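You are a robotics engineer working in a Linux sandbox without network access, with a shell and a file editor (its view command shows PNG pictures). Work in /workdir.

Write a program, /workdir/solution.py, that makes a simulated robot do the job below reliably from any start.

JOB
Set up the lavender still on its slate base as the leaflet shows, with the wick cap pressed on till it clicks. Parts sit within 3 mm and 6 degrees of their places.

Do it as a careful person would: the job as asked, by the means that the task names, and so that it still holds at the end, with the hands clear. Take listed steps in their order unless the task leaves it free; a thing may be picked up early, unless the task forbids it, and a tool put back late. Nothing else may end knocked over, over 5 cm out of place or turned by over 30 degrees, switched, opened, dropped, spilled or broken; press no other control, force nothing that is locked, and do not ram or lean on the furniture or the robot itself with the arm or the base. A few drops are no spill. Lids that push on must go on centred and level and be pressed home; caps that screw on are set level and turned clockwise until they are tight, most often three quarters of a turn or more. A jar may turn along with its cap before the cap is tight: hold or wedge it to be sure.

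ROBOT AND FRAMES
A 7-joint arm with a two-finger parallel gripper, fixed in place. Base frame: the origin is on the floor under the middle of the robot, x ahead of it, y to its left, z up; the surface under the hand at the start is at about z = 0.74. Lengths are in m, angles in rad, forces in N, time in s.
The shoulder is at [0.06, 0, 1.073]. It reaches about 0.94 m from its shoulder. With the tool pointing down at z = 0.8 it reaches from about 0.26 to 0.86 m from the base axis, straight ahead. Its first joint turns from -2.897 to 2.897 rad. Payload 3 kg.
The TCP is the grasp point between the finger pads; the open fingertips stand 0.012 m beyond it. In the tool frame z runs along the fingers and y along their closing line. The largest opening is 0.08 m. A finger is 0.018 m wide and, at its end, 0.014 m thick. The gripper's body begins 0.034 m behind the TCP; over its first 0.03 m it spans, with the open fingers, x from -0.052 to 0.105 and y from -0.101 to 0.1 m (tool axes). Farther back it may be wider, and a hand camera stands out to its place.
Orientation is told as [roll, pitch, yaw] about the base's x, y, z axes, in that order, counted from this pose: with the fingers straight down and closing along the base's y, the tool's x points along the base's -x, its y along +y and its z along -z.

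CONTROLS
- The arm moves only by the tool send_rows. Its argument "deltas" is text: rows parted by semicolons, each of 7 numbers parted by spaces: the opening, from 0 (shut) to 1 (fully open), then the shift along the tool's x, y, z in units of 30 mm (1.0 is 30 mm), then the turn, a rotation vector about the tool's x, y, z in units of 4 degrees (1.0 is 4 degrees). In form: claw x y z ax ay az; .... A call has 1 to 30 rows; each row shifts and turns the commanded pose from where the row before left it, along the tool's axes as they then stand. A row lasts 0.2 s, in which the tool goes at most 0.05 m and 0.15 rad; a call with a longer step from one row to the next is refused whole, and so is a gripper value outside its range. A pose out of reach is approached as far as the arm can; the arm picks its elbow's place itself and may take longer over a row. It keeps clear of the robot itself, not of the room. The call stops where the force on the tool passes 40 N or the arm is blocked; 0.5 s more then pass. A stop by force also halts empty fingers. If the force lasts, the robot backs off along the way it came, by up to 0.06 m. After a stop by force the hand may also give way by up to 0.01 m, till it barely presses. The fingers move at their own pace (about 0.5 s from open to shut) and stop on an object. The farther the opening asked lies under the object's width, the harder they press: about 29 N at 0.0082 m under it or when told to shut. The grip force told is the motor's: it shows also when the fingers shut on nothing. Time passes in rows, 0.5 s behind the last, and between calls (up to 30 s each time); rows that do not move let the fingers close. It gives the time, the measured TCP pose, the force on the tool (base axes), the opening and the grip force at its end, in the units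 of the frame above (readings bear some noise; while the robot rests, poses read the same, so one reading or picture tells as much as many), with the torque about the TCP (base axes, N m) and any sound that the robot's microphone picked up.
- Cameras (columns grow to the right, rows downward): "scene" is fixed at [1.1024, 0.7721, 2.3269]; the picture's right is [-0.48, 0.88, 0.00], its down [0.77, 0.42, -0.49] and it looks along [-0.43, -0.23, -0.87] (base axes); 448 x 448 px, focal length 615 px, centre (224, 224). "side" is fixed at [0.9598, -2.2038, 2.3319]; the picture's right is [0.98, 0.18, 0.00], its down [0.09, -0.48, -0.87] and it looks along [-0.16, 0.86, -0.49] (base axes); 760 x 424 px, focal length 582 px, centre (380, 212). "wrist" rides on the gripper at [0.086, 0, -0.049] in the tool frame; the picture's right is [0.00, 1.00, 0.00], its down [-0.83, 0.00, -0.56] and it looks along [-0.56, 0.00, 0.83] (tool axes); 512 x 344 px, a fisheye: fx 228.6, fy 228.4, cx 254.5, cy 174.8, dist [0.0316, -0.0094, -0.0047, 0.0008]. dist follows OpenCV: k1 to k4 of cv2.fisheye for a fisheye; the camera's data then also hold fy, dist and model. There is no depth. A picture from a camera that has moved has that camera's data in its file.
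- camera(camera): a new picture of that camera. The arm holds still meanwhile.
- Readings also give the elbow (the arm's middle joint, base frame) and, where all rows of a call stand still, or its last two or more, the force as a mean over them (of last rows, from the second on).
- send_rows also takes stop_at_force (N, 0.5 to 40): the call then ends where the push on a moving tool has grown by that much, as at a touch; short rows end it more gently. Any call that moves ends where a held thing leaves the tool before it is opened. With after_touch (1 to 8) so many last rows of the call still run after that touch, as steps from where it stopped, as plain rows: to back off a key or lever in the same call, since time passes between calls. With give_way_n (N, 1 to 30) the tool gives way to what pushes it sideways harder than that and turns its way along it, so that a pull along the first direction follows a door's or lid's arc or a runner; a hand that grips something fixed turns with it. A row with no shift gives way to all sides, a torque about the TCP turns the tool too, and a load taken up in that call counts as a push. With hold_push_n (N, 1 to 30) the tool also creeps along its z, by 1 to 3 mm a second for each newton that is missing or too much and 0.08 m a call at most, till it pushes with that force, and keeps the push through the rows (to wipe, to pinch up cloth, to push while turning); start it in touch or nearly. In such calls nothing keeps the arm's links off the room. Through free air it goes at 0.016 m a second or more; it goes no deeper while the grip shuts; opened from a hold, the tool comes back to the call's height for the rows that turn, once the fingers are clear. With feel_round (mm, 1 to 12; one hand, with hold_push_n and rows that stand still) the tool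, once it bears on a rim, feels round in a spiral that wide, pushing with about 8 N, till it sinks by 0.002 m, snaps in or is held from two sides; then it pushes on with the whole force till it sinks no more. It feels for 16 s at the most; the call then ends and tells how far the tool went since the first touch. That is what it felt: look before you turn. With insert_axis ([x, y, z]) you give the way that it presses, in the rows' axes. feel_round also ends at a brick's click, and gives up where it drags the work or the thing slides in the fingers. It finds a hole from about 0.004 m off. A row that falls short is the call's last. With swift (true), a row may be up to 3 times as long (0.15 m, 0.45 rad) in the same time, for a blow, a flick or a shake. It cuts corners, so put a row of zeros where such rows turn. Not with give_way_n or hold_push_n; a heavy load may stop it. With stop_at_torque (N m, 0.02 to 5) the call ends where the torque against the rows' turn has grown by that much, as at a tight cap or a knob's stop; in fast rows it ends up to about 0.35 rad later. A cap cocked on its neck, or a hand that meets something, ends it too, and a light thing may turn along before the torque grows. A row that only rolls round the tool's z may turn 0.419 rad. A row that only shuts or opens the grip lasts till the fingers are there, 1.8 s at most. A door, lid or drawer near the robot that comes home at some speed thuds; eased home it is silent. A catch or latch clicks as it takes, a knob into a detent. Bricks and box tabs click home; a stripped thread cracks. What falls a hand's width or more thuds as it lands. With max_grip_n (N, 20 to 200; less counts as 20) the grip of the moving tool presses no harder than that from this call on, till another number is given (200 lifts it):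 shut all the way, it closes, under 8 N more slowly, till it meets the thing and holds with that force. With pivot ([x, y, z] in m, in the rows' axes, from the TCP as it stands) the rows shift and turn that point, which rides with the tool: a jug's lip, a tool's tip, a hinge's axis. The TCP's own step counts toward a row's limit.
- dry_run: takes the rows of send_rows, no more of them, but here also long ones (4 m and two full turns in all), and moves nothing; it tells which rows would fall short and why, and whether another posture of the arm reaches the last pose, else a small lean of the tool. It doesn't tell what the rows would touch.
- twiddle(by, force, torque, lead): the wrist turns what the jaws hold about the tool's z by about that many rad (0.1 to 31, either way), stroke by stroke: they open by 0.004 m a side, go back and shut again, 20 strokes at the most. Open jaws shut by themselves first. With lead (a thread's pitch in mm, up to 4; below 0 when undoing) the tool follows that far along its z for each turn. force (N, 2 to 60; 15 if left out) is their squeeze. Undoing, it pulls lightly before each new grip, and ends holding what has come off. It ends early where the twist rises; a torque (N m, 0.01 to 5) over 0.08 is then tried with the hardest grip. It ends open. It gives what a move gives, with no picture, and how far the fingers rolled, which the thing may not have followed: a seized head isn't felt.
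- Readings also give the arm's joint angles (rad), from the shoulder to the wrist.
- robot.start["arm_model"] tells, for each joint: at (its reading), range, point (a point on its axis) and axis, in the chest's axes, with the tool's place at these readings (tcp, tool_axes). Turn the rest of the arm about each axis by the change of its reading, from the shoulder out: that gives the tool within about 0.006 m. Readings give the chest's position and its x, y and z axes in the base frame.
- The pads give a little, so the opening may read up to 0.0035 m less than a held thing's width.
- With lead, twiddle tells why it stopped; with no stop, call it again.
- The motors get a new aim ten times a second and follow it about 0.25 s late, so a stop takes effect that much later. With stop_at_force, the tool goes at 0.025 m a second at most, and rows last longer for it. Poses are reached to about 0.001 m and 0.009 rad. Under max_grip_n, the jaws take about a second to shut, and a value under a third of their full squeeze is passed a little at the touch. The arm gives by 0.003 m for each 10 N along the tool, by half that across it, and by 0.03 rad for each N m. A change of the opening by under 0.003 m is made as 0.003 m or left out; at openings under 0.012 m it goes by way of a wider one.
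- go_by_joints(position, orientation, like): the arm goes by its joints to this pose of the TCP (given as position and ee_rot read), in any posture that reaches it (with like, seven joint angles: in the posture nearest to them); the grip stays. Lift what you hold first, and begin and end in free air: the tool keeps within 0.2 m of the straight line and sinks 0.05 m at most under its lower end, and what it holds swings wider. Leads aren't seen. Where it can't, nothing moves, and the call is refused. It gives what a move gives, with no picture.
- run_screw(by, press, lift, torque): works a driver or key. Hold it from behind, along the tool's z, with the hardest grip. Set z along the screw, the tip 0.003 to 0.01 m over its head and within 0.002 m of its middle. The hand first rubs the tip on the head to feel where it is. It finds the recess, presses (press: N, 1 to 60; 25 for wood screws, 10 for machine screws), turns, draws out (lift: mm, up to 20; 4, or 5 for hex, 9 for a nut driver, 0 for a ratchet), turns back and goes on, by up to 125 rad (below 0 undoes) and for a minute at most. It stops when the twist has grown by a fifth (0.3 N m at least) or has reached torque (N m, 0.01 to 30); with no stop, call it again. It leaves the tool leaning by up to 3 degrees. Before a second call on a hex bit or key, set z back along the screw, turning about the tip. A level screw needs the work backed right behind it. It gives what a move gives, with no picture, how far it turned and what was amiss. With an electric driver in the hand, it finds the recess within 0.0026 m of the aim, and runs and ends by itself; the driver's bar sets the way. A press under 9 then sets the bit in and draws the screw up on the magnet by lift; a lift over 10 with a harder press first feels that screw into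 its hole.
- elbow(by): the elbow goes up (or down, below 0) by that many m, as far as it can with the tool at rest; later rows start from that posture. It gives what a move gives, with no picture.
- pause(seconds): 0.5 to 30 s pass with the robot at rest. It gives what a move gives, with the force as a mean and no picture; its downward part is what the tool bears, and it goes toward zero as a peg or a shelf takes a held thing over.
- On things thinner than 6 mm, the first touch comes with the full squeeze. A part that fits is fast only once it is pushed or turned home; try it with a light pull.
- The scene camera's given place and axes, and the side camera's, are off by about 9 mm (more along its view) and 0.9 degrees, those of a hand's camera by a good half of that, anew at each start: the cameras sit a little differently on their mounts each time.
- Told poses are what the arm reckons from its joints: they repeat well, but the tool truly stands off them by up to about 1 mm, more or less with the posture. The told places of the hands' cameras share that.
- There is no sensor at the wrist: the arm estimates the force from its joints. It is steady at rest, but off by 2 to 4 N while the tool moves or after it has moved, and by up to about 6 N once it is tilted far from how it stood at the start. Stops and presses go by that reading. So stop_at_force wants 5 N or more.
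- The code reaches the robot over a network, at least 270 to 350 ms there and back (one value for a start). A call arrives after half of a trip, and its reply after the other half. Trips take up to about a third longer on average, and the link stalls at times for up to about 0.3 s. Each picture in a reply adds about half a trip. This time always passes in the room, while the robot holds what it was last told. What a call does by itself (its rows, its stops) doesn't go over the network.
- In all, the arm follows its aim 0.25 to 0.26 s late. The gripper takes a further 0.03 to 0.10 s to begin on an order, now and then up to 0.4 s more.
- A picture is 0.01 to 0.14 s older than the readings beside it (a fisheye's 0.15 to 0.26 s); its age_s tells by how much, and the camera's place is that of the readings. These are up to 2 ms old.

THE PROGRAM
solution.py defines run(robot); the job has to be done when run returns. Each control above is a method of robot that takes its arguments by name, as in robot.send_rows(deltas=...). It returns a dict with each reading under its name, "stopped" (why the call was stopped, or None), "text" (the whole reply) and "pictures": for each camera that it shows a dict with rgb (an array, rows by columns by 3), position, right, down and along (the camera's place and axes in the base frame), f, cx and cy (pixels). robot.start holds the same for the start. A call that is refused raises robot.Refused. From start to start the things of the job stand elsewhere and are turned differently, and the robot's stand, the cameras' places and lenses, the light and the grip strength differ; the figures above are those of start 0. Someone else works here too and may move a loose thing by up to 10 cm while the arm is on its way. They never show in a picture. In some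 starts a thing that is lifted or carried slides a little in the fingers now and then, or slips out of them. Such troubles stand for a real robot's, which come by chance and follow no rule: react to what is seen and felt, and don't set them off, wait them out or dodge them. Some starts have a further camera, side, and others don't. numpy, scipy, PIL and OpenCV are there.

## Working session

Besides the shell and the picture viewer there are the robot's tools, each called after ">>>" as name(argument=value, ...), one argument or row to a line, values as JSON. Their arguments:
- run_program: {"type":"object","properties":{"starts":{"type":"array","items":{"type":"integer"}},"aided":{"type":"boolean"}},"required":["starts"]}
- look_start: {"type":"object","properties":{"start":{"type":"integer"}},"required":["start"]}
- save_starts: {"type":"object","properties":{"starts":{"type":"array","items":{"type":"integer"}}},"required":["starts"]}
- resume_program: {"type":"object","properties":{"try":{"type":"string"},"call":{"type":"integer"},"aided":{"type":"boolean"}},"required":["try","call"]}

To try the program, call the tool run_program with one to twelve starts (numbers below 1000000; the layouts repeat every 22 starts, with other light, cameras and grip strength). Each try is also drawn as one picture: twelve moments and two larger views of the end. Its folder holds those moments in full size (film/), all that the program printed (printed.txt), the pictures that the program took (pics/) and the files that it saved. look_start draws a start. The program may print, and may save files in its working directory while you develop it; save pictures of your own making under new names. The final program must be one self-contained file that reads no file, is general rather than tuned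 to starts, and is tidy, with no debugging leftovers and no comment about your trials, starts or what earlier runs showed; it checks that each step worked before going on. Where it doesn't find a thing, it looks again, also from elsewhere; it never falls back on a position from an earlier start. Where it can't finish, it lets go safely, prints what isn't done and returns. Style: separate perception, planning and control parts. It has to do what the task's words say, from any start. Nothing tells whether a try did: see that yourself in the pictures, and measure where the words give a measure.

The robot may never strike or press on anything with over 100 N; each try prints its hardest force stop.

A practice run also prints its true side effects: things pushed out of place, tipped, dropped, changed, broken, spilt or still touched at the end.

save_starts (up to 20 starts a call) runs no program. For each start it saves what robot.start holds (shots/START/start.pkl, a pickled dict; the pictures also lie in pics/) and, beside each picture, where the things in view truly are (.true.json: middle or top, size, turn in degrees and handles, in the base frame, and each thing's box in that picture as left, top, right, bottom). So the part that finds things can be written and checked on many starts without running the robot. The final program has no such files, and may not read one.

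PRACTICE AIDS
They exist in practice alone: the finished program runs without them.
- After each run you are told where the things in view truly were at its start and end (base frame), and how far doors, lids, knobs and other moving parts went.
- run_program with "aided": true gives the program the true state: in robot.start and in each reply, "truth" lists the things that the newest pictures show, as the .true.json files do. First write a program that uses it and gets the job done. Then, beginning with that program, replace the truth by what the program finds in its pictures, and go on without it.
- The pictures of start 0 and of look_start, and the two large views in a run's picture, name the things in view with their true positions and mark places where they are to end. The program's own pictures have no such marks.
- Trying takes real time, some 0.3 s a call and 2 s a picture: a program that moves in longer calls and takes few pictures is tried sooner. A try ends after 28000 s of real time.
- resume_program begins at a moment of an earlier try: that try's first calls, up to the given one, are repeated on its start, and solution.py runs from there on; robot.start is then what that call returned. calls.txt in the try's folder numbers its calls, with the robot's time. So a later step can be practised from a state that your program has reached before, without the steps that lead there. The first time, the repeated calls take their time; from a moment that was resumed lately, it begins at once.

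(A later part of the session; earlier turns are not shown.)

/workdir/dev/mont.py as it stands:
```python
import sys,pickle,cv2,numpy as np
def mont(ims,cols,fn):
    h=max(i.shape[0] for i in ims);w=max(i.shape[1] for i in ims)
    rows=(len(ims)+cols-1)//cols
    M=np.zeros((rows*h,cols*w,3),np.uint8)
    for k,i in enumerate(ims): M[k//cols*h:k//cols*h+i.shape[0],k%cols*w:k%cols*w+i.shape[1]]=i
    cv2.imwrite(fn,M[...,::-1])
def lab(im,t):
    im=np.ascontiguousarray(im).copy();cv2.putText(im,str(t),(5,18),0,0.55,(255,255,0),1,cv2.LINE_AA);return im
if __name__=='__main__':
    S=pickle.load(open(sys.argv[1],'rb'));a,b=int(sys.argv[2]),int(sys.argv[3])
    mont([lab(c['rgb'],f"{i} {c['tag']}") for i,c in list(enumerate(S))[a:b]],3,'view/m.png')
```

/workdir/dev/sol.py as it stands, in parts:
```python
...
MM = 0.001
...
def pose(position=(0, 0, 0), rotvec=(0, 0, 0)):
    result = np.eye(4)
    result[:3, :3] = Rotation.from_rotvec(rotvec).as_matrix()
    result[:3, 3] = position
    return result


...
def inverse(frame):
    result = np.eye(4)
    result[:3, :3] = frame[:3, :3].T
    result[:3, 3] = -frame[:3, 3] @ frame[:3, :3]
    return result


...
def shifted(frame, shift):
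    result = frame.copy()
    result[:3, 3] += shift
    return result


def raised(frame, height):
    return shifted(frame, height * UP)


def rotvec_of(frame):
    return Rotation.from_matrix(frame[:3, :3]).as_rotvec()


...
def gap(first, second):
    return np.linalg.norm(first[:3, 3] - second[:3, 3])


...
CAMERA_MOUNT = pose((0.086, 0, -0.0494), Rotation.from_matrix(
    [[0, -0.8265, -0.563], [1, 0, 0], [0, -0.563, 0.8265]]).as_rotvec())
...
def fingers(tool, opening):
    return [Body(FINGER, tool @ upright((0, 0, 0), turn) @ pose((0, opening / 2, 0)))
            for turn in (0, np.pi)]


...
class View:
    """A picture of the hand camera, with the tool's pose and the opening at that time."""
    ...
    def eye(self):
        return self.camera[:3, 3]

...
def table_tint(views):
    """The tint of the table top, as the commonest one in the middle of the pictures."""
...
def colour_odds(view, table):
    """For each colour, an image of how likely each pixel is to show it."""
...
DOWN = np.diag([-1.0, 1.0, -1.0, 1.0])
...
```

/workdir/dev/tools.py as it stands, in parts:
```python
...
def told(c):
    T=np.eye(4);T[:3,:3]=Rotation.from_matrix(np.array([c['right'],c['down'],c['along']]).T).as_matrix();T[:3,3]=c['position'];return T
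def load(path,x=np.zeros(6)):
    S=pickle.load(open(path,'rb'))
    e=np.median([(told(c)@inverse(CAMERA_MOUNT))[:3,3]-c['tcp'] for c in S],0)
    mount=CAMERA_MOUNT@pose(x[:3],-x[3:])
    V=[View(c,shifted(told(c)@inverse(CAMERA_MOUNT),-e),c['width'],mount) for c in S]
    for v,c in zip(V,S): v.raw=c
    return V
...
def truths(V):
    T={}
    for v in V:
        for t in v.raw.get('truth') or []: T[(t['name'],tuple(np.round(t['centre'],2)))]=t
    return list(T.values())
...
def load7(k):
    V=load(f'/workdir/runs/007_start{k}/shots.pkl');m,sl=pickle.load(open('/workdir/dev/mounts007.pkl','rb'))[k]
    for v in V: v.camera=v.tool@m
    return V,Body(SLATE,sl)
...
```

View /workdir/start0/pics/000_scene.png

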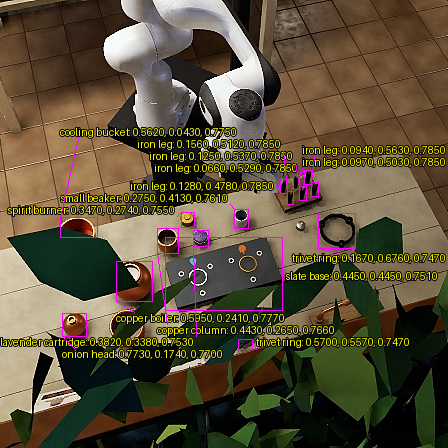

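```bash
cd /workdir; python -c "
import sys;sys.path.insert(0,'dev')
from tools import *
V,sl=load7(0)
for t in truths(V): print(t)
S=pickle.load(open('shots/0/start.pkl','rb'));print(S.keys());print(S['text'][:1500]);print({k:v for k,v in S['pictures']['wrist'].items() if k!='rgb'})
"; cat runs/006_start1/printed.txt | head -60; ls view
```

```text
{'name': 'slate base', 'centre': [0.445, 0.445, 0.751], 'size': [0.3, 0.14, 0.022], 'yaw': -45.0, 'tilt': 0, 'foot_top_z': [0.74, 0.762]}
{'name': 'iron leg', 'centre': [0.066, 0.529, 0.785], 'size': [0.014, 0.014, 0.072], 'yaw': -40.0, 'tilt': 0, 'foot_top_z': [0.749, 0.821]}
{'name': 'iron leg', 'centre': [0.097, 0.503, 0.785], 'size': [0.014, 0.014, 0.072], 'yaw': -40.0, 'tilt': 0, 'foot_top_z': [0.749, 0.821]}
{'name': 'iron leg', 'centre': [0.128, 0.478, 0.785], 'size': [0.014, 0.014, 0.072], 'yaw': -40.0, 'tilt': 0, 'foot_top_z': [0.749, 0.821]}
{'name': 'iron leg', 'centre': [0.094, 0.563, 0.785], 'size': [0.014, 0.014, 0.072], 'yaw': -40.0, 'tilt': 0, 'foot_top_z': [0.749, 0.821]}
{'name': 'iron leg', 'centre': [0.125, 0.537, 0.785], 'size': [0.014, 0.014, 0.072], 'yaw': -40.0, 'tilt': 0, 'foot_top_z': [0.749, 0.821]}
{'name': 'iron leg', 'centre': [0.156, 0.512, 0.785], 'size': [0.014, 0.014, 0.072], 'yaw': -40.0, 'tilt': 0, 'foot_top_z': [0.749, 0.821]}
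{'name': 'trivet ring', 'centre': [0.57, 0.557, 0.747], 'size': [0.103, 0.109, 0.014], 'yaw': -56.0, 'tilt': 0, 'foot_top_z': [0.74, 0.754]}
{'name': 'trivet ring', 'centre': [0.167, 0.676, 0.747], 'size': [0.103, 0.109, 0.014], 'yaw': -53.0, 'tilt': 0, 'foot_top_z': [0.74, 0.754]}
{'name': 'spirit burner', 'centre': [0.347, 0.274, 0.755], 'size': [0.04, 0.04, 0.029], 'yaw': -140.0, 'tilt': 0, 'foot_top_z': [0.74, 0.769]}
{'name': 'small beaker', 'centre': [0.275, 0.413, 0.761], 'size': [0.04, 0.04, 0.042], 'yaw': -58.0, 'tilt': 0, 'foot_top_z': [0.74, 0.782]}
{'name': 'copper boiler', 'centre': [0.595, 0.241, 0.777], 'size': [0.108, 0.108, 0.074], 'yaw': -44.0, 'tilt': 0, 'foot_top_z': [0.74, 0.814]}
{'name': 'copper column', 'centre': [0.443, 0.265, 0.766], 'size': [0.056, 0.056, 0.052], 'yaw': -130.0, 'tilt': 0, 'foot_top_z': [0.74, 0.792]}
{'name': 'lavender cartridge', 'centre': [0.382, 0.338, 0.753], 'size': [0.044, 0.044, 0.026], 'yaw': -99.0, 'tilt': 0, 'foot_top_z': [0.74, 0.766]}
{'name': 'onion head', 'centre': [0.773, 0.174, 0.77], 'size': [0.06, 0.06, 0.06], 'yaw': -69.0, 'tilt': 0, 'foot_top_z': [0.74, 0.8]}
{'name': 'cooling bucket', 'centre': [0.562, 0.043, 0.775], 'size': [0.102, 0.102, 0.07], 'yaw': 105.0, 'tilt': 0, 'foot_top_z': [0.74, 0.81]}
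dict_keys(['stopped', 'text', 'clock', 'position', 'ee_rot', 'contact_force', 'wrist_torque', 'gripper_width', 'gripper_force', 'joint angles', 'elbow', 'chest position', 'chest axes', 'pictures', 'arm_model'])
clock: 0.0
position: [0.3499, 0.4369, 1.0807]
ee_rot: [0.0, 0.0, 0.0]
contact_force: [0.0, 0.0, 0.0]
wrist_torque: [0.0, 0.0, 0.0]
gripper_width: 0.08
gripper_force: 0.2
joint angles: [0.979, -0.075, 0.007, 2.133, 0.0, 1.084, 0.984]
elbow: [0.0918, 0.0488, 1.3939]
chest position: [-0.0, 0.0, 1.0729]
chest axes: [[1.0, 0.0, 0.0], [0.0, 1.0, 0.0], [0.0, 0.0, 1.0]]
{'position': array([0.26, 0.44, 1.13]), 'right': array([-0.,  1., -0.]), 'down': array([0.83, 0.  , 0.56]), 'along': array([ 0.56, -0.  , -0.83]), 'f': 228.6, 'cx': 254.5, 'cy': 174.8, 'fy': 228.4, 'dist': array([ 0.03, -0.01, -0.  ,  0.  ]), 'model': 'fisheye', 'age_s': 0.213}
go [0.4  0.51 0.87] err [ 0.6  0.6 -0.8] [0.16 0.16 0.34] F [-0.1, 0.7, 1.2] w 0.08 0.1 j [0.721, 0.483, 0.271, 1.976, -0.188, 0.705, 0.3] t 3.1
go [0.4006, 0.5106, 0.8692] [0.004, 0.0, 0.806] [-0.1, 0.7, 1.2] [-0.22, -0.22, 0.18] 0.08 0.1 3.1 None
zero [0.3997, 0.5102, 0.8696] [0.002, -0.003, 0.803] [0.1, 0.9, 0.3] [-0.22, -0.17, 0.18] 0.08 0.0 4.4 None
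zero [0.3997, 0.5102, 0.8696] [0.002, -0.003, 0.803] [0.1, 0.9, 0.3] [-0.22, -0.19, 0.16] 0.08 0.2 5.4 None
zero [0.3997, 0.5102, 0.8696] [0.002, -0.003, 0.803] [0.0, 0.9, 0.4] [-0.21, -0.19, 0.16] 0.08 0.1 6.5 None
pause [0.3997, 0.5102, 0.8696] [0.002, -0.003, 0.803] [0.1, 1.0, 0.4] [-0.24, -0.18, 0.18] 0.08 0.1 9.4 None
pause [0.3997, 0.5102, 0.8696] [0.002, -0.003, 0.803] [0.1, 0.9, 0.3] [-0.21, -0.19, 0.17] 0.08 0.1 12.2 None
x+.2 [0.3997, 0.5102, 0.8696] [0.002, -0.003, 0.803] [0.1, 0.9, 0.3] [-0.23, -0.19, 0.17] 0.08 0.0 13.2 None
x+.2 [0.3997, 0.5102, 0.8696] [0.002, -0.003, 0.803] [0.1, 0.9, 0.3] [-0.21, -0.17, 0.15] 0.08 0.1 14.2 None
x+.2 [0.3997, 0.5102, 0.8696] [0.002, -0.003, 0.803] [0.1, 0.9, 0.2] [-0.22, -0.18, 0.17] 0.08 0.0 15.3 None
x+.2 [0.3997, 0.5102, 0.8696] [0.002, -0.003, 0.803] [0.1, 0.9, 0.2] [-0.23, -0.2, 0.18] 0.08 0.0 16.4 None
x+.2 [0.3987, 0.5096, 0.8702] [0.002, -0.003, 0.803] [-0.3, 1.0, 1.2] [-0.18, -0.19, 0.14] 0.08 0.1 17.4 None
x+.2 [0.399, 0.5095, 0.8705] [0.002, -0.003, 0.803] [-0.1, 1.0, 1.2] [-0.19, -0.17, 0.13] 0.08 0.0 18.5 None
x+.2 [0.399, 0.5095, 0.8705] [0.002, -0.003, 0.803] [-0.1, 0.9, 1.2] [-0.17, -0.18, 0.11] 0.08 0.2 19.6 None
x+.2 [0.399, 0.5095, 0.8705] [0.002, -0.003, 0.803] [-0.1, 0.9, 1.3] [-0.17, -0.2, 0.12] 0.08 0.0 20.6 None
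x-.2 [0.399, 0.5095, 0.8705] [0.002, -0.003, 0.803] [-0.1, 0.9, 1.3] [-0.2, -0.2, 0.13] 0.08 0.1 21.7 None
x-.2 [0.399, 0.5095, 0.8705] [0.002, -0.003, 0.803] [0.0, 0.9, 1.3] [-0.17, -0.19, 0.1] 0.08 0.0 22.8 None
x-.2 [0.399, 0.5095, 0.8705] [0.002, -0.003, 0.803] [0.0, 0.9, 1.2] [-0.19, -0.19, 0.11] 0.08 0.0 23.8 None
x-.2 [0.399, 0.5095, 0.8705] [0.002, -0.003, 0.803] [-0.1, 1.0, 1.2] [-0.17, -0.2, 0.11] 0.08 0.0 24.9 None
x-.2 [0.399, 0.5095, 0.8705] [0.002, -0.003, 0.803] [-0.1, 0.9, 1.3] [-0.18, -0.2, 0.11] 0.08 0.0 25.9 None
x-.2 [0.399, 0.5095, 0.8705] [0.002, -0.003, 0.803] [-0.1, 1.0, 1.3] [-0.19, -0.18, 0.1] 0.08 0.0 27.0 None
x-.2 [0.3998, 0.5106, 0.8704] [0.002, -0.003, 0.803] [-1.5, 1.2, 1.5] [-0.17, -0.32, 0.13] 0.08 0.0 28.0 None
x-.2 [0.3998, 0.5106, 0.8704] [0.002, -0.003, 0.803] [-1.6, 1.2, 1.5] [-0.18, -0.35, 0.12] 0.08 0.2 29.3 None
y+135 [0.3025, 0.6047, 0.8694] [-0.003, 0.0, 0.8] [1.4, 2.1, -0.8] [-0.32, -0.04, 0.07] 0.08 0.0 30.7 None
zero [0.303, 0.6042, 0.8697] [0.0, 0.0, 0.799] [0.7, 1.9, -0.7] [-0.24, -0.06, 0.04] 0.08 0.1 32.2 None
y-135 [0.3995, 0.5106, 0.87] [0.004, 0.0, 0.801] [-0.9, 2.1, 1.0] [-0.24, -0.14, 0.06] 0.08 0.0 33.6 None
zero [0.4, 0.5104, 0.87] [0.0, 0.0, 0.8] [0.4, 1.1, 0.9] [-0.15, -0.05, 0.05] 0.08 0.0 35.1 None
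y+135 [0.3038, 0.604, 0.8703] [0.0, 0.0, 0.8] [0.4, 0.4, 0.8] [-0.18, 0.0, 0.01] 0.08 0.0 37.3 None
zero [0.3027, 0.6047, 0.8703] [0.0, 0.0, 0.8] [0.9, -0.1, 1.1] [-0.1, 0.02, -0.01] 0.08 0.0 39.5 None
y-135 [0.3996, 0.51, 0.8699] [0.004, 0.0, 0.801] [-0.8, 1.1, 0.2] [-0.2, -0.18, 0.02] 0.08 0.0 41.0 None
zero [0.3995, 0.5103, 0.8698] [0.0, 0.0, 0.799] [0.2, 0.7, 0.9] [-0.17, -0.11, 0.02] 0.08 0.1 42.5 None
y+135 [0.3038, 0.6039, 0.87] [0.0, 0.0, 0.799] [-0.4, 1.4, 1.6] [-0.23, -0.12, 0.06] 0.08 0.1 44.7 None
zero [0.303, 0.6048, 0.8702] [0.0, 0.0, 0.799] [-0.7, 1.6, 1.0] [-0.17, -0.16, 0.04] 0.08 0.1 46.9 None
y-135 [0.3992, 0.5099, 0.8697] [0.004, 0.0, 0.801] [-0.2, 2.0, 1.0] [-0.25, -0.1, 0.05] 0.08 0.1 48.4 None
zero [0.3995, 0.51, 0.8699] [0.0, 0.0, 0.799] [0.9, 1.0, 0.9] [-0.19, -0.04, 0.01] 0.08 0.0 49.8 None
turn [0.3996, 0.5101, 0.8702] [0.003, 0.002, -0.042] [1.1, 0.9, 0.4] [-0.21, 0.07, 0.03] 0.08 0.0 51.5 None
turn back [0.3997, 0.5103, 0.8703] [0.0, 0.002, 0.803] [0.3, 0.3, -0.3] [-0.11, -0.11, 0.0] 0.08 0.2 53.1 None
turn [0.3997, 0.5102, 0.8699] [0.004, 0.003, -0.044] [0.1, 2.3, 0.6] [-0.32, -0.15, 0.05] 0.08 0.0 54.8 None
turn back [0.3999, 0.5109, 0.8702] [0.0, 0.002, 0.805] [0.2, 1.0, -0.3] [-0.29, -0.11, -0.09] 0.08 0.1 56.4 None
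turn [0.4001, 0.5106, 0.8699] [0.002, 0.003, -0.04] [0.4, -1.0, 2.4] [0.04, -0.03, 0.04] 0.08 0.0 58.1 None
turn back [0.4002, 0.5106, 0.8703] [-0.002, 0.002, 0.81] [-0.7, 1.8, 0.7] [-0.29, -0.19, -0.05] 0.08 0.0 59.7 None
grip 0.7 [0.4003, 0.5105, 0.8702] [0.0, 0.002, 0.803] [-0.8, 2.0, 0.2] [-0.3, -0.18, -0.03] 0.0562 0.0 61.0 None
grip 0.5 [0.4003, 0.5105, 0.8702] [0.0, 0.002, 0.803] [-0.8, 2.1, 0.2] [-0.31, -0.19, -0.03] 0.0402 0.1 62.7 None
grip 0.25 [0.4003, 0.5105, 0.8702] [0.0, 0.002, 0.803] [-0.8, 2.1, 0.2] [-0.3, -0.18, -0.03] 0.0199 0.1 64.6 None
grip 0.1 [0.4002, 0.5105, 0.8702] [0.0, 0.002, 0.803] [-0.8, 2.0, 0.2] [-0.31, -0.16, -0.05] 0.0082 0.0 66.3 None
grip 0 [0.4003, 0.5104, 0.8702] [0.0, 0.002, 0.803] [-0.8, 2.1, 0.2] [-0.31, -0.18, -0.03] 0.0 27.6 68.1 None
go [0.401 0.514 0.785] err [-0.2  0.9  0.3] [ 0.2  -0.04  0.06] F [-1.0, 1.4, 0.8] w 0.0 28.1 j [0.785, 0.661, 0.197, 1.934, -0.225, 0.564, 0.333] t 70.1
above [0.4008, 0.5149, 0.7853] [0.002, -0.003, 0.801] [-1.0, 1.4, 0.8] [-0.2, -0.39, -0.02] 0.0 28.1 70.1 None
touch [0.4006, 0.515, 0.7704] [0.002, -0.003, 0.801] [-0.6, 0.5, 0.6] [-0.12, -0.13, 0.03] 0.0 27.7 72.4 stopped in row 7: the force on the tool changed by as much as was asked; the commanded pose now lies on the row's line, as far along as the tool got
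clock: 72.4
position: [0.4006, 0.515, 0.7704]
ee_rot: [0.002, -0.003, 0.801]
contact_force: [-0.6, 0.5, 0.6]
wrist_torque: [-0.12, -0.13, 0.03]
gripper_width: 0.0
gripper_force: 27.7
joint angles: [0.792, 0.695, 0.188, 1.923, -0.234, 0.543, 0.339]
elbow: [0.2349, 0.1991, 1.2639]
joints allow a turn about the tool's z of: [2.443, -4.538]
chest position: [-0.0001, 0.0001, 1.073]
a.png
b.png
leaf0.png
leaf1.png
leaf10.png
leaf11.png
leaf2.png
leaf3.png
leaf4.png
leaf5.png
leaf6.png
leaf7.png
leaf8.png
leaf9.png
leaf_all.png
m.png
m1.png
m2.png
m3.png
scenes0.png
scenes12.png
scenes18.png
scenes6.png
```

View /workdir/view/leaf_all.png

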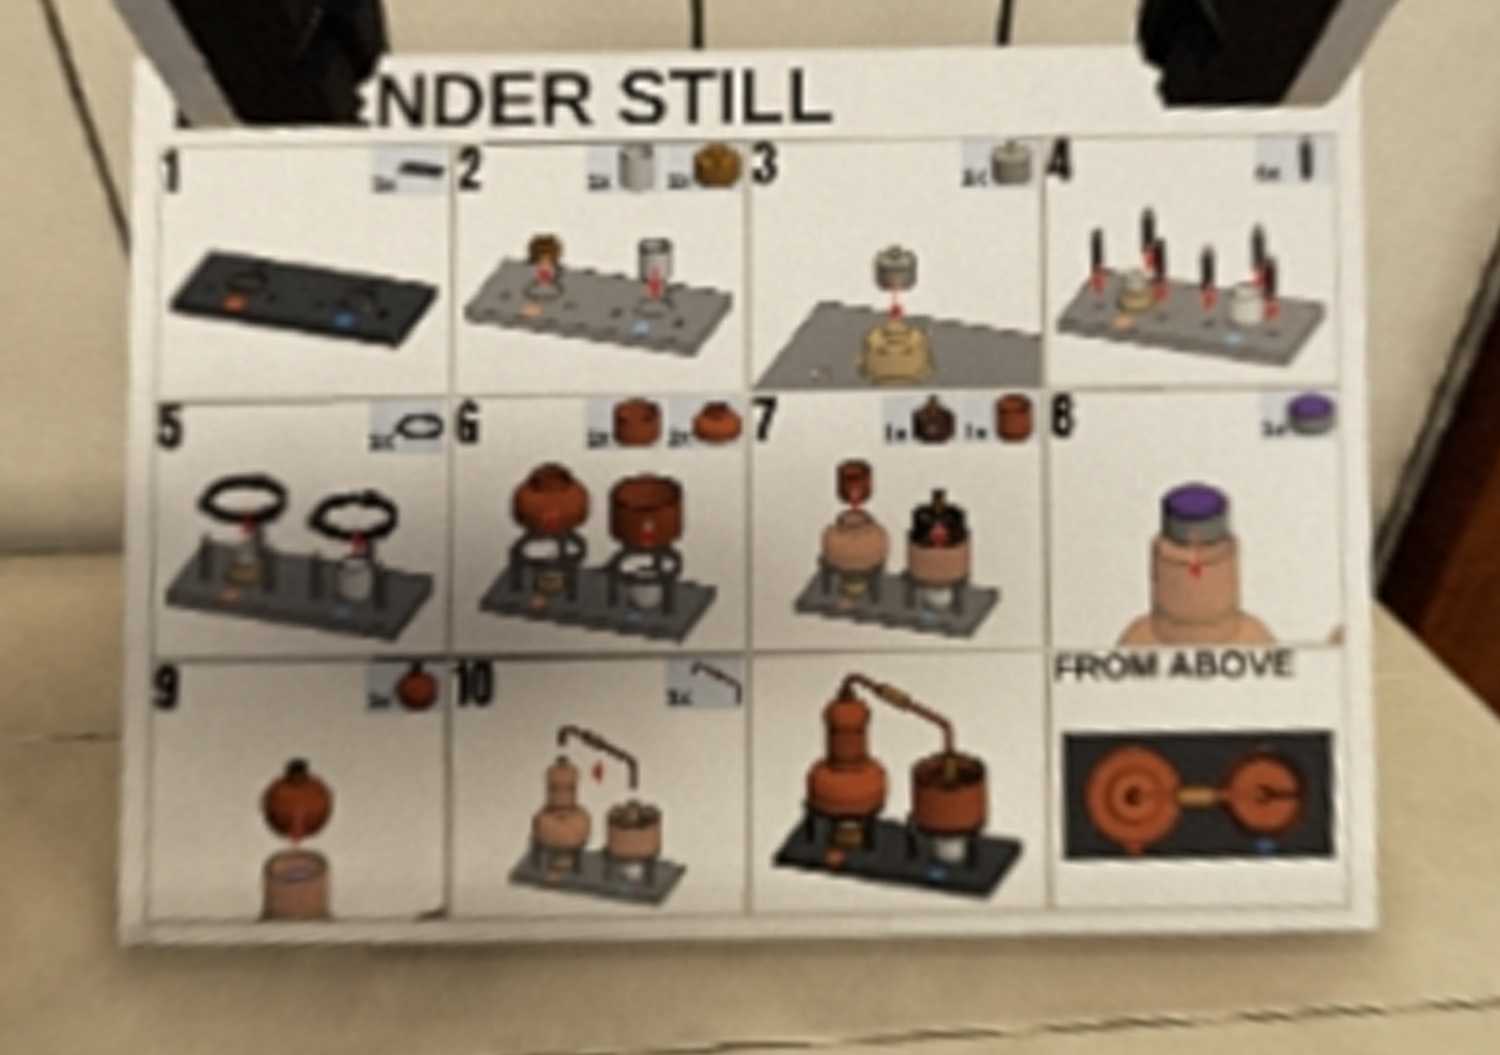

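```bash
cd /workdir; tail -n +60 runs/006_start1/printed.txt | cut -c1-260 | head -70; python -c "
import sys;sys.path.insert(0,'dev')
from tools import *
V=load('runs/005_start0/shots.pkl')
print([(i,v.raw['tag']) for i,v in enumerate(V)])
"
```

```text
chest position: [-0.0001, 0.0001, 1.073]
chest axes: [[1.0, 0.0, 0.0], [0.0, 1.0, 0.0], [0.0, 0.0, 1.0]]
stopped in row 7: the force on the tool changed by as much as was asked; the commanded pose now lies on the row's line, as far along as the tool got
zero [0.4006, 0.5149, 0.7704] [0.002, -0.003, 0.801] [-0.3, 0.6, -0.1] [-0.12, -0.15, 0.02] 0.0 28.9 73.9 None
z+1 [0.4004, 0.5146, 0.7704] [0.002, -0.003, 0.801] [0.8, 2.0, 2.9] [-0.12, -0.12, 0.02] 0.0 28.5 74.9 None
z+1 [0.4004, 0.5145, 0.7704] [0.0, -0.002, 0.801] [-0.1, 0.5, 5.3] [-0.2, -0.13, 0.05] 0.0 27.9 76.0 None
z+1 [0.4004, 0.5145, 0.7704] [0.0, -0.002, 0.801] [-0.6, -0.5, 7.5] [-0.11, 0.0, 0.0] 0.0 28.3 77.0 None
z+1 [0.4004, 0.5145, 0.7704] [0.0, -0.002, 0.801] [-1.4, -1.4, 9.8] [-0.26, -0.11, -0.03] 0.0 28.0 78.1 None
up [0.4001, 0.5141, 0.7813] [0.002, -0.003, 0.801] [0.6, 0.7, -1.1] [-0.15, -0.05, -0.11] 0.0 28.1 79.2 None
touch long row [0.4002, 0.5145, 0.7705] [0.002, -0.002, 0.801] [0.5, 1.8, 0.1] [-0.26, -0.14, 0.12] 0.0 28.6 81.0 stopped in row 1: the force on the tool changed by as much as was asked; the commanded pose now lies on the row's line, as far along as the tool g
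push [0.4003, 0.5147, 0.7705] [0.0, -0.002, 0.801] [-3.4, -3.8, 16.5] [-0.6, -0.15, 0.08] 0.0 28.1 83.8 None
clock: 83.8
position: [0.4003, 0.5147, 0.7705]
ee_rot: [0.0, -0.002, 0.801]
contact_force: [-3.4, -3.8, 16.5]
mean force: [-2.94, -3.62, 14.55]
wrist_torque: [-0.6, -0.15, 0.08]
gripper_width: 0.0
gripper_force: 28.1
joint angles: [0.794, 0.696, 0.188, 1.922, -0.234, 0.545, 0.34]
elbow: [0.2349, 0.1998, 1.2641]
joints allow a turn about the tool's z of: [2.443, -4.538]
chest position: [-0.0004, -0.0003, 1.073]
chest axes: [[1.0, 0.0, 0.0003], [0.0, 1.0, 0.0005], [-0.0003, -0.0005, 1.0]]
up [0.4, 0.5138, 0.8532] [0.002, -0.003, 0.801] [-1.3, 1.8, 1.1] [-0.31, -0.26, -0.07] 0.0 28.1 85.2 None
would fall short: row 1 (row 1: the arm is stretched; short by 0.406 m and 0.0 rad; no clear posture reaches the last pose from here)
{'stopped': None, 'text': 'every row is in reach', 'every row is in reach': '', 'truth': [{'name': 'slate base', 'centre': [0.401, 0.514, 0.751], 'size': [0.3, 0.14, 0.022], 'yaw': 99.0, 'tilt': 0, 'foot_top_z': [0.74, 0.762]}, {'name': 'iron leg', 'centre': [
go [0.2  0.42 1.  ] err [-0.1  1.1 -0.6] [-0.06 -0.1  -0.46] F [0.7, 1.8, 0.9] w 0.08 0.1 j [0.82, -0.236, 0.429, 2.508, 0.126, 0.852, 0.164] t 88.2
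go [0.17 0.38 1.15] err [ 0.7  0.7 -0.2] [-0.11  0.11  0.11] F [2.4, 0.8, -0.8] w 0.08 0.1 j [0.717, -0.581, 0.469, 2.367, 0.26, 1.318, 1.049] t 90.8
go [0.17 0.38 1.15] err [ 0.  -0.6  0.1] [-0.04 -0.11  0.34] F [-1.9, 0.2, 3.3] w 0.08 0.0 j [0.965, -0.539, 0.271, 2.377, 0.141, 1.29, -0.098] t 94.4
go [0.17 0.38 1.15] err [-0.1 -0.5  0.1] [ 0.07 -0.15  0.06] F [1.0, 0.6, 0.7] w 0.08 0.2 j [1.279, -0.518, 0.009, 2.381, 0.003, 1.278, -1.515] t 98.5
go [0.17 0.38 1.15] err [-0.1 -0.6  0.2] [ 0.15  0.06 -0.5 ] F [0.5, 0.3, 0.3] w 0.08 0.1 j [1.573, -0.536, -0.237, 2.379, -0.126, 1.285, -2.89] t 102.5
go [0.17 0.38 1.15] err [-0.6 -0.3 -0.1] [ 0.11 -0.04  0.29] F [0.8, 1.8, 1.0] w 0.08 0.0 j [1.26, -0.518, 0.026, 2.381, 0.012, 1.278, -1.527] t 106.5
go [0.26 0.55 1.15] err [ 0.7 -0.1  0.3] [-0.32  0.1  -0.29] F [3.5, 2.0, 1.6] w 0.08 0.0 j [0.866, -0.134, 0.34, 2.531, -0.045, -0.354, -1.513] t 109.3
[(0, 'slate'), (1, 'slate'), (2, 'slate'), (3, 'slate'), (4, 'slate'), (5, 'slate'), (6, 'slate'), (7, 'slate'), (8, 'slate'), (9, 'slate'), (10, 'slate'), (11, 'slate'), (12, 'burner'), (13, 'burner'), (14, 'burner'), (15, 'cart'), (16, 'cart'), (17, 'cart'), (18, 'beaker'), (19, 'beaker'), (20, 'beaker'), (21, 'cap'), (22, 'cap'), (23, 'cap'), (24, 'legs'), (25, 'legs'), (26, 'legs'), (27, 'ring'), (28, 'ring'), (29, 'ring'), (30, 'pipe'), (31, 'pipe'), (32, 'pipe'), (33, 'ring'), (34, 'ring'), (35, 'ring'), (36, 'column'), (37, 'column'), (38, 'column'), (39, 'boiler'), (40, 'boiler'), (41, 'boiler'), (42, 'coil'), (43, 'coil'), (44, 'coil'), (45, 'head'), (46, 'head'), (47, 'head'), (48, 'bucket'), (49, 'bucket'), (50, 'bucket')]
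```

```bash
cd /workdir
cat > dev/src/e1_hand.py <<'EOF'


# ======================================================================================
# Control
# ======================================================================================

class Trouble(Exception):
    """Something didn't go as planned."""


def straight(start, goal, step, turn=0.1):
    """Poses on the straight way from start to goal, at most `step` and `turn` apart."""
    rotvec = rotvec_of(inverse(start) @ goal)
    count = int(max(gap(start, goal) / step, np.linalg.norm(rotvec) / turn)) + 1
    return [shifted(start @ pose(rotvec=share * rotvec), share * (goal - start)[:3, 3])
            for share in np.arange(1, count + 1) / count]


class Hand:
    """Moves the tool and the fingers. Each move counts from the measured pose, so that a
    series of short moves works off what friction leaves over."""

    ROW_SHIFT, ROW_TURN, ROWS, SPAN = 30 * MM, np.radians(4), 30, 80 * MM

    def __init__(self, robot):
        self.robot, self.reading = robot, robot.start
        self.asked = self.width

    @property
    def tool(self):
        turn = Rotation.from_euler("xyz", self.reading["ee_rot"]).as_rotvec()
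        return pose(self.reading["position"], turn) @ DOWN

    @property
    def width(self):
        return self.reading["gripper_width"]

    def send(self, steps, openings=None, **options):
        """Sends steps in the tool's own axes. Tells whether they all ran."""
        rows = [[min(opening / self.SPAN, 1), *step[:3, 3] / self.ROW_SHIFT,
                 *rotvec_of(step) / self.ROW_TURN]
                for step, opening in zip(steps, openings or itertools.repeat(self.asked))]
        for first in range(0, len(rows), self.ROWS):
            text = "; ".join(" ".join(f"{value:.5f}" for value in row)
                             for row in rows[first:first + self.ROWS])
            self.reading = self.robot.send_rows(deltas=text, **options)
            dev_call(self, rows, options)  # DEV
            if self.reading["stopped"]:
                return False
        return True

    def follow(self, path, rests=0, **options):
        poses = [self.tool]
        for goal in path:
            poses += straight(poses[-1], goal, 45 * MM, 0.14)
        steps = [inverse(here) @ there for here, there in zip(poses, poses[1:])]
        return self.send(steps + rests * [np.eye(4)], **options)

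    def travel(self, path):
        if not self.follow(path, rests=2) or gap(self.tool, path[-1]) > 8 * MM:
            raise Trouble("the arm didn't get to where it was sent")

    def rise(self, height):
        """Straight up, slowly at first."""
        start, clear = self.tool, raised(self.tool, min(height, 18 * MM))
        self.follow(straight(start, clear, 5 * MM) + straight(clear, raised(start, height), 15 * MM), 2)

    def approach(self, goal, heights, force=8):
        """Comes down on the goal by way of these heights above it. Tells whether it got
        there without a touch."""
        return all(self.follow([raised(goal, height)], stop_at_force=force) for height in heights)

    def sink(self, depth, force):
        """Straight down by this depth at most. Tells whether it touched something."""
        return not self.follow(straight(self.tool, raised(self.tool, -depth), 3 * MM),
                               stop_at_force=force)

    def press(self, force, rows, **options):
        self.send(rows * [np.eye(4)], hold_push_n=force, **options)

    def set_fingers(self, *openings):
        self.send(len(openings) * [np.eye(4)], openings)
        self.asked = openings[-1]

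    def grasp(self, width):
        """Shuts, gently at first, on a thing of this width."""
        self.set_fingers(width + 6 * MM, width + 2 * MM, 0, 0)

    def holds(self, width):
        return max(width - 6 * MM, 0.8 * MM) < self.width < width + 3 * MM


class Camera:
    """Takes views with the hand camera."""

    def __init__(self, robot, hand):
        self.robot, self.hand = robot, hand
        self.mount, self.table = CAMERA_MOUNT, None

    def look(self, tag=""):
        reply = self.robot.camera(camera="wrist")
        view = View(reply["pictures"]["wrist"], self.hand.tool, self.hand.width, self.mount)
        if self.table is not None:
            view.odds = colour_odds(view, self.table)
        dev_picture(self, view, reply, tag)  # DEV
        return view

    def learn_colours(self, views):
        self.table = table_tint(views)
        for view in views:
            view.odds = colour_odds(view, self.table)

    def remount(self, mount, views):
        self.mount = mount
        for view in views:
            view.camera = view.tool @ mount
EOF
python - <<'EOF'
import sys;sys.path.insert(0,'dev')
from tools import *
V=load('runs/007_start3/shots.pkl')
for v in V:
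    T=np.eye(4);T[:3,:3]=v.raw['R'];T[:3,3]=v.raw['tcp']
    d=inverse(T)@v.tool
    print((d[:3,3]*1000).round(2),np.degrees(rotvec_of(d)).round(3))
EOF
```

```text
[ 0.15 -0.    0.29] [0.11 0.03 0.01]
[ 0.32 -0.79  0.06] [-0.12  0.01  0.09]
[ 0.1  -0.3   0.01] [-0.1   0.05  0.09]
[-0.47  0.02 -0.23] [-0.14 -0.04  0.07]
[ 0.17 -0.57  0.11] [-0.2   0.06  0.12]
[-0.04 -0.13 -0.44] [ 0.03 -0.08  0.05]
[-0.06  0.02 -0.37] [ 0.18 -0.02  0.03]
[ 0.11 -0.31 -1.02] [ 0.15  0.01 -0.08]
[ 0.06  0.02 -0.18] [-0.01  0.08  0.02]
[0.18 0.74 0.28] [ 0.01  0.05 -0.1 ]
[0.1  0.03 0.03] [-0.04  0.04 -0.02]
[ 0.5   0.07 -0.12] [-0.06  0.03 -0.01]
[0.13 0.16 0.  ] [ 0.04  0.04 -0.03]
[-0.01 -0.11 -0.13] [ 0.03  0.07 -0.02]
[ 0.08 -0.1   0.22] [-0.02  0.07 -0.02]
[-0.24 -0.17  0.07] [ 0.04 -0.01  0.02]
```

```bash
cd /workdir
python - <<'EOF'
import sys;sys.path.insert(0,'dev')
from tools import *
for k in range(6):
    S=pickle.load(open(f'runs/007_start{k}/shots.pkl','rb'))
    e=np.median([(told(c)@inverse(CAMERA_MOUNT))[:3,3]-c['tcp'] for c in S[10:]],0)
    s=pickle.load(open(f'shots/{k}/start.pkl','rb'))
    T=told(s['pictures']['wrist'])@inverse(CAMERA_MOUNT)
    print(e*1000,(T[:3,3]-s['position'])*1000,np.degrees(rotvec_of(T@DOWN)),s['ee_rot'],s['position'])
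EOF
```

```text
[ 0.63  1.68 -0.23] [ 0.81  1.84 -0.08] [-0.09 -0.02  0.01] [0.0, 0.0, 0.0] [0.3499, 0.4369, 1.0807]
[ 0.26  2.12 -0.04] [-0.03  2.23 -0.43] [0.11 0.15 0.09] [0.0, 0.0, 0.0] [-0.048, 0.4201, 1.0105]
[-1.32  1.08 -0.11] [-1.24  0.8  -0.1 ] [ 0.09 -0.07  0.09] [0.0, -0.002, 0.004] [0.3938, 0.2838, 0.9839]
[ 1.79 -1.57  0.03] [ 2.06 -1.34  0.02] [ 0.03  0.05 -0.05] [0.0, 0.0, 0.0] [0.2054, 0.4619, 1.0613]
[-0.76  2.    0.06] [-0.81  1.92 -0.01] [-0.04  0.01 -0.1 ] [0.0, 0.0, 0.0] [0.3301, 0.4521, 1.0562]
[-1.24  2.16 -0.02] [-1.3   2.04  0.1 ] [ 0.01 -0.   -0.04] [0.0, 0.0, 0.0] [0.06, 0.3746, 0.9875]
```

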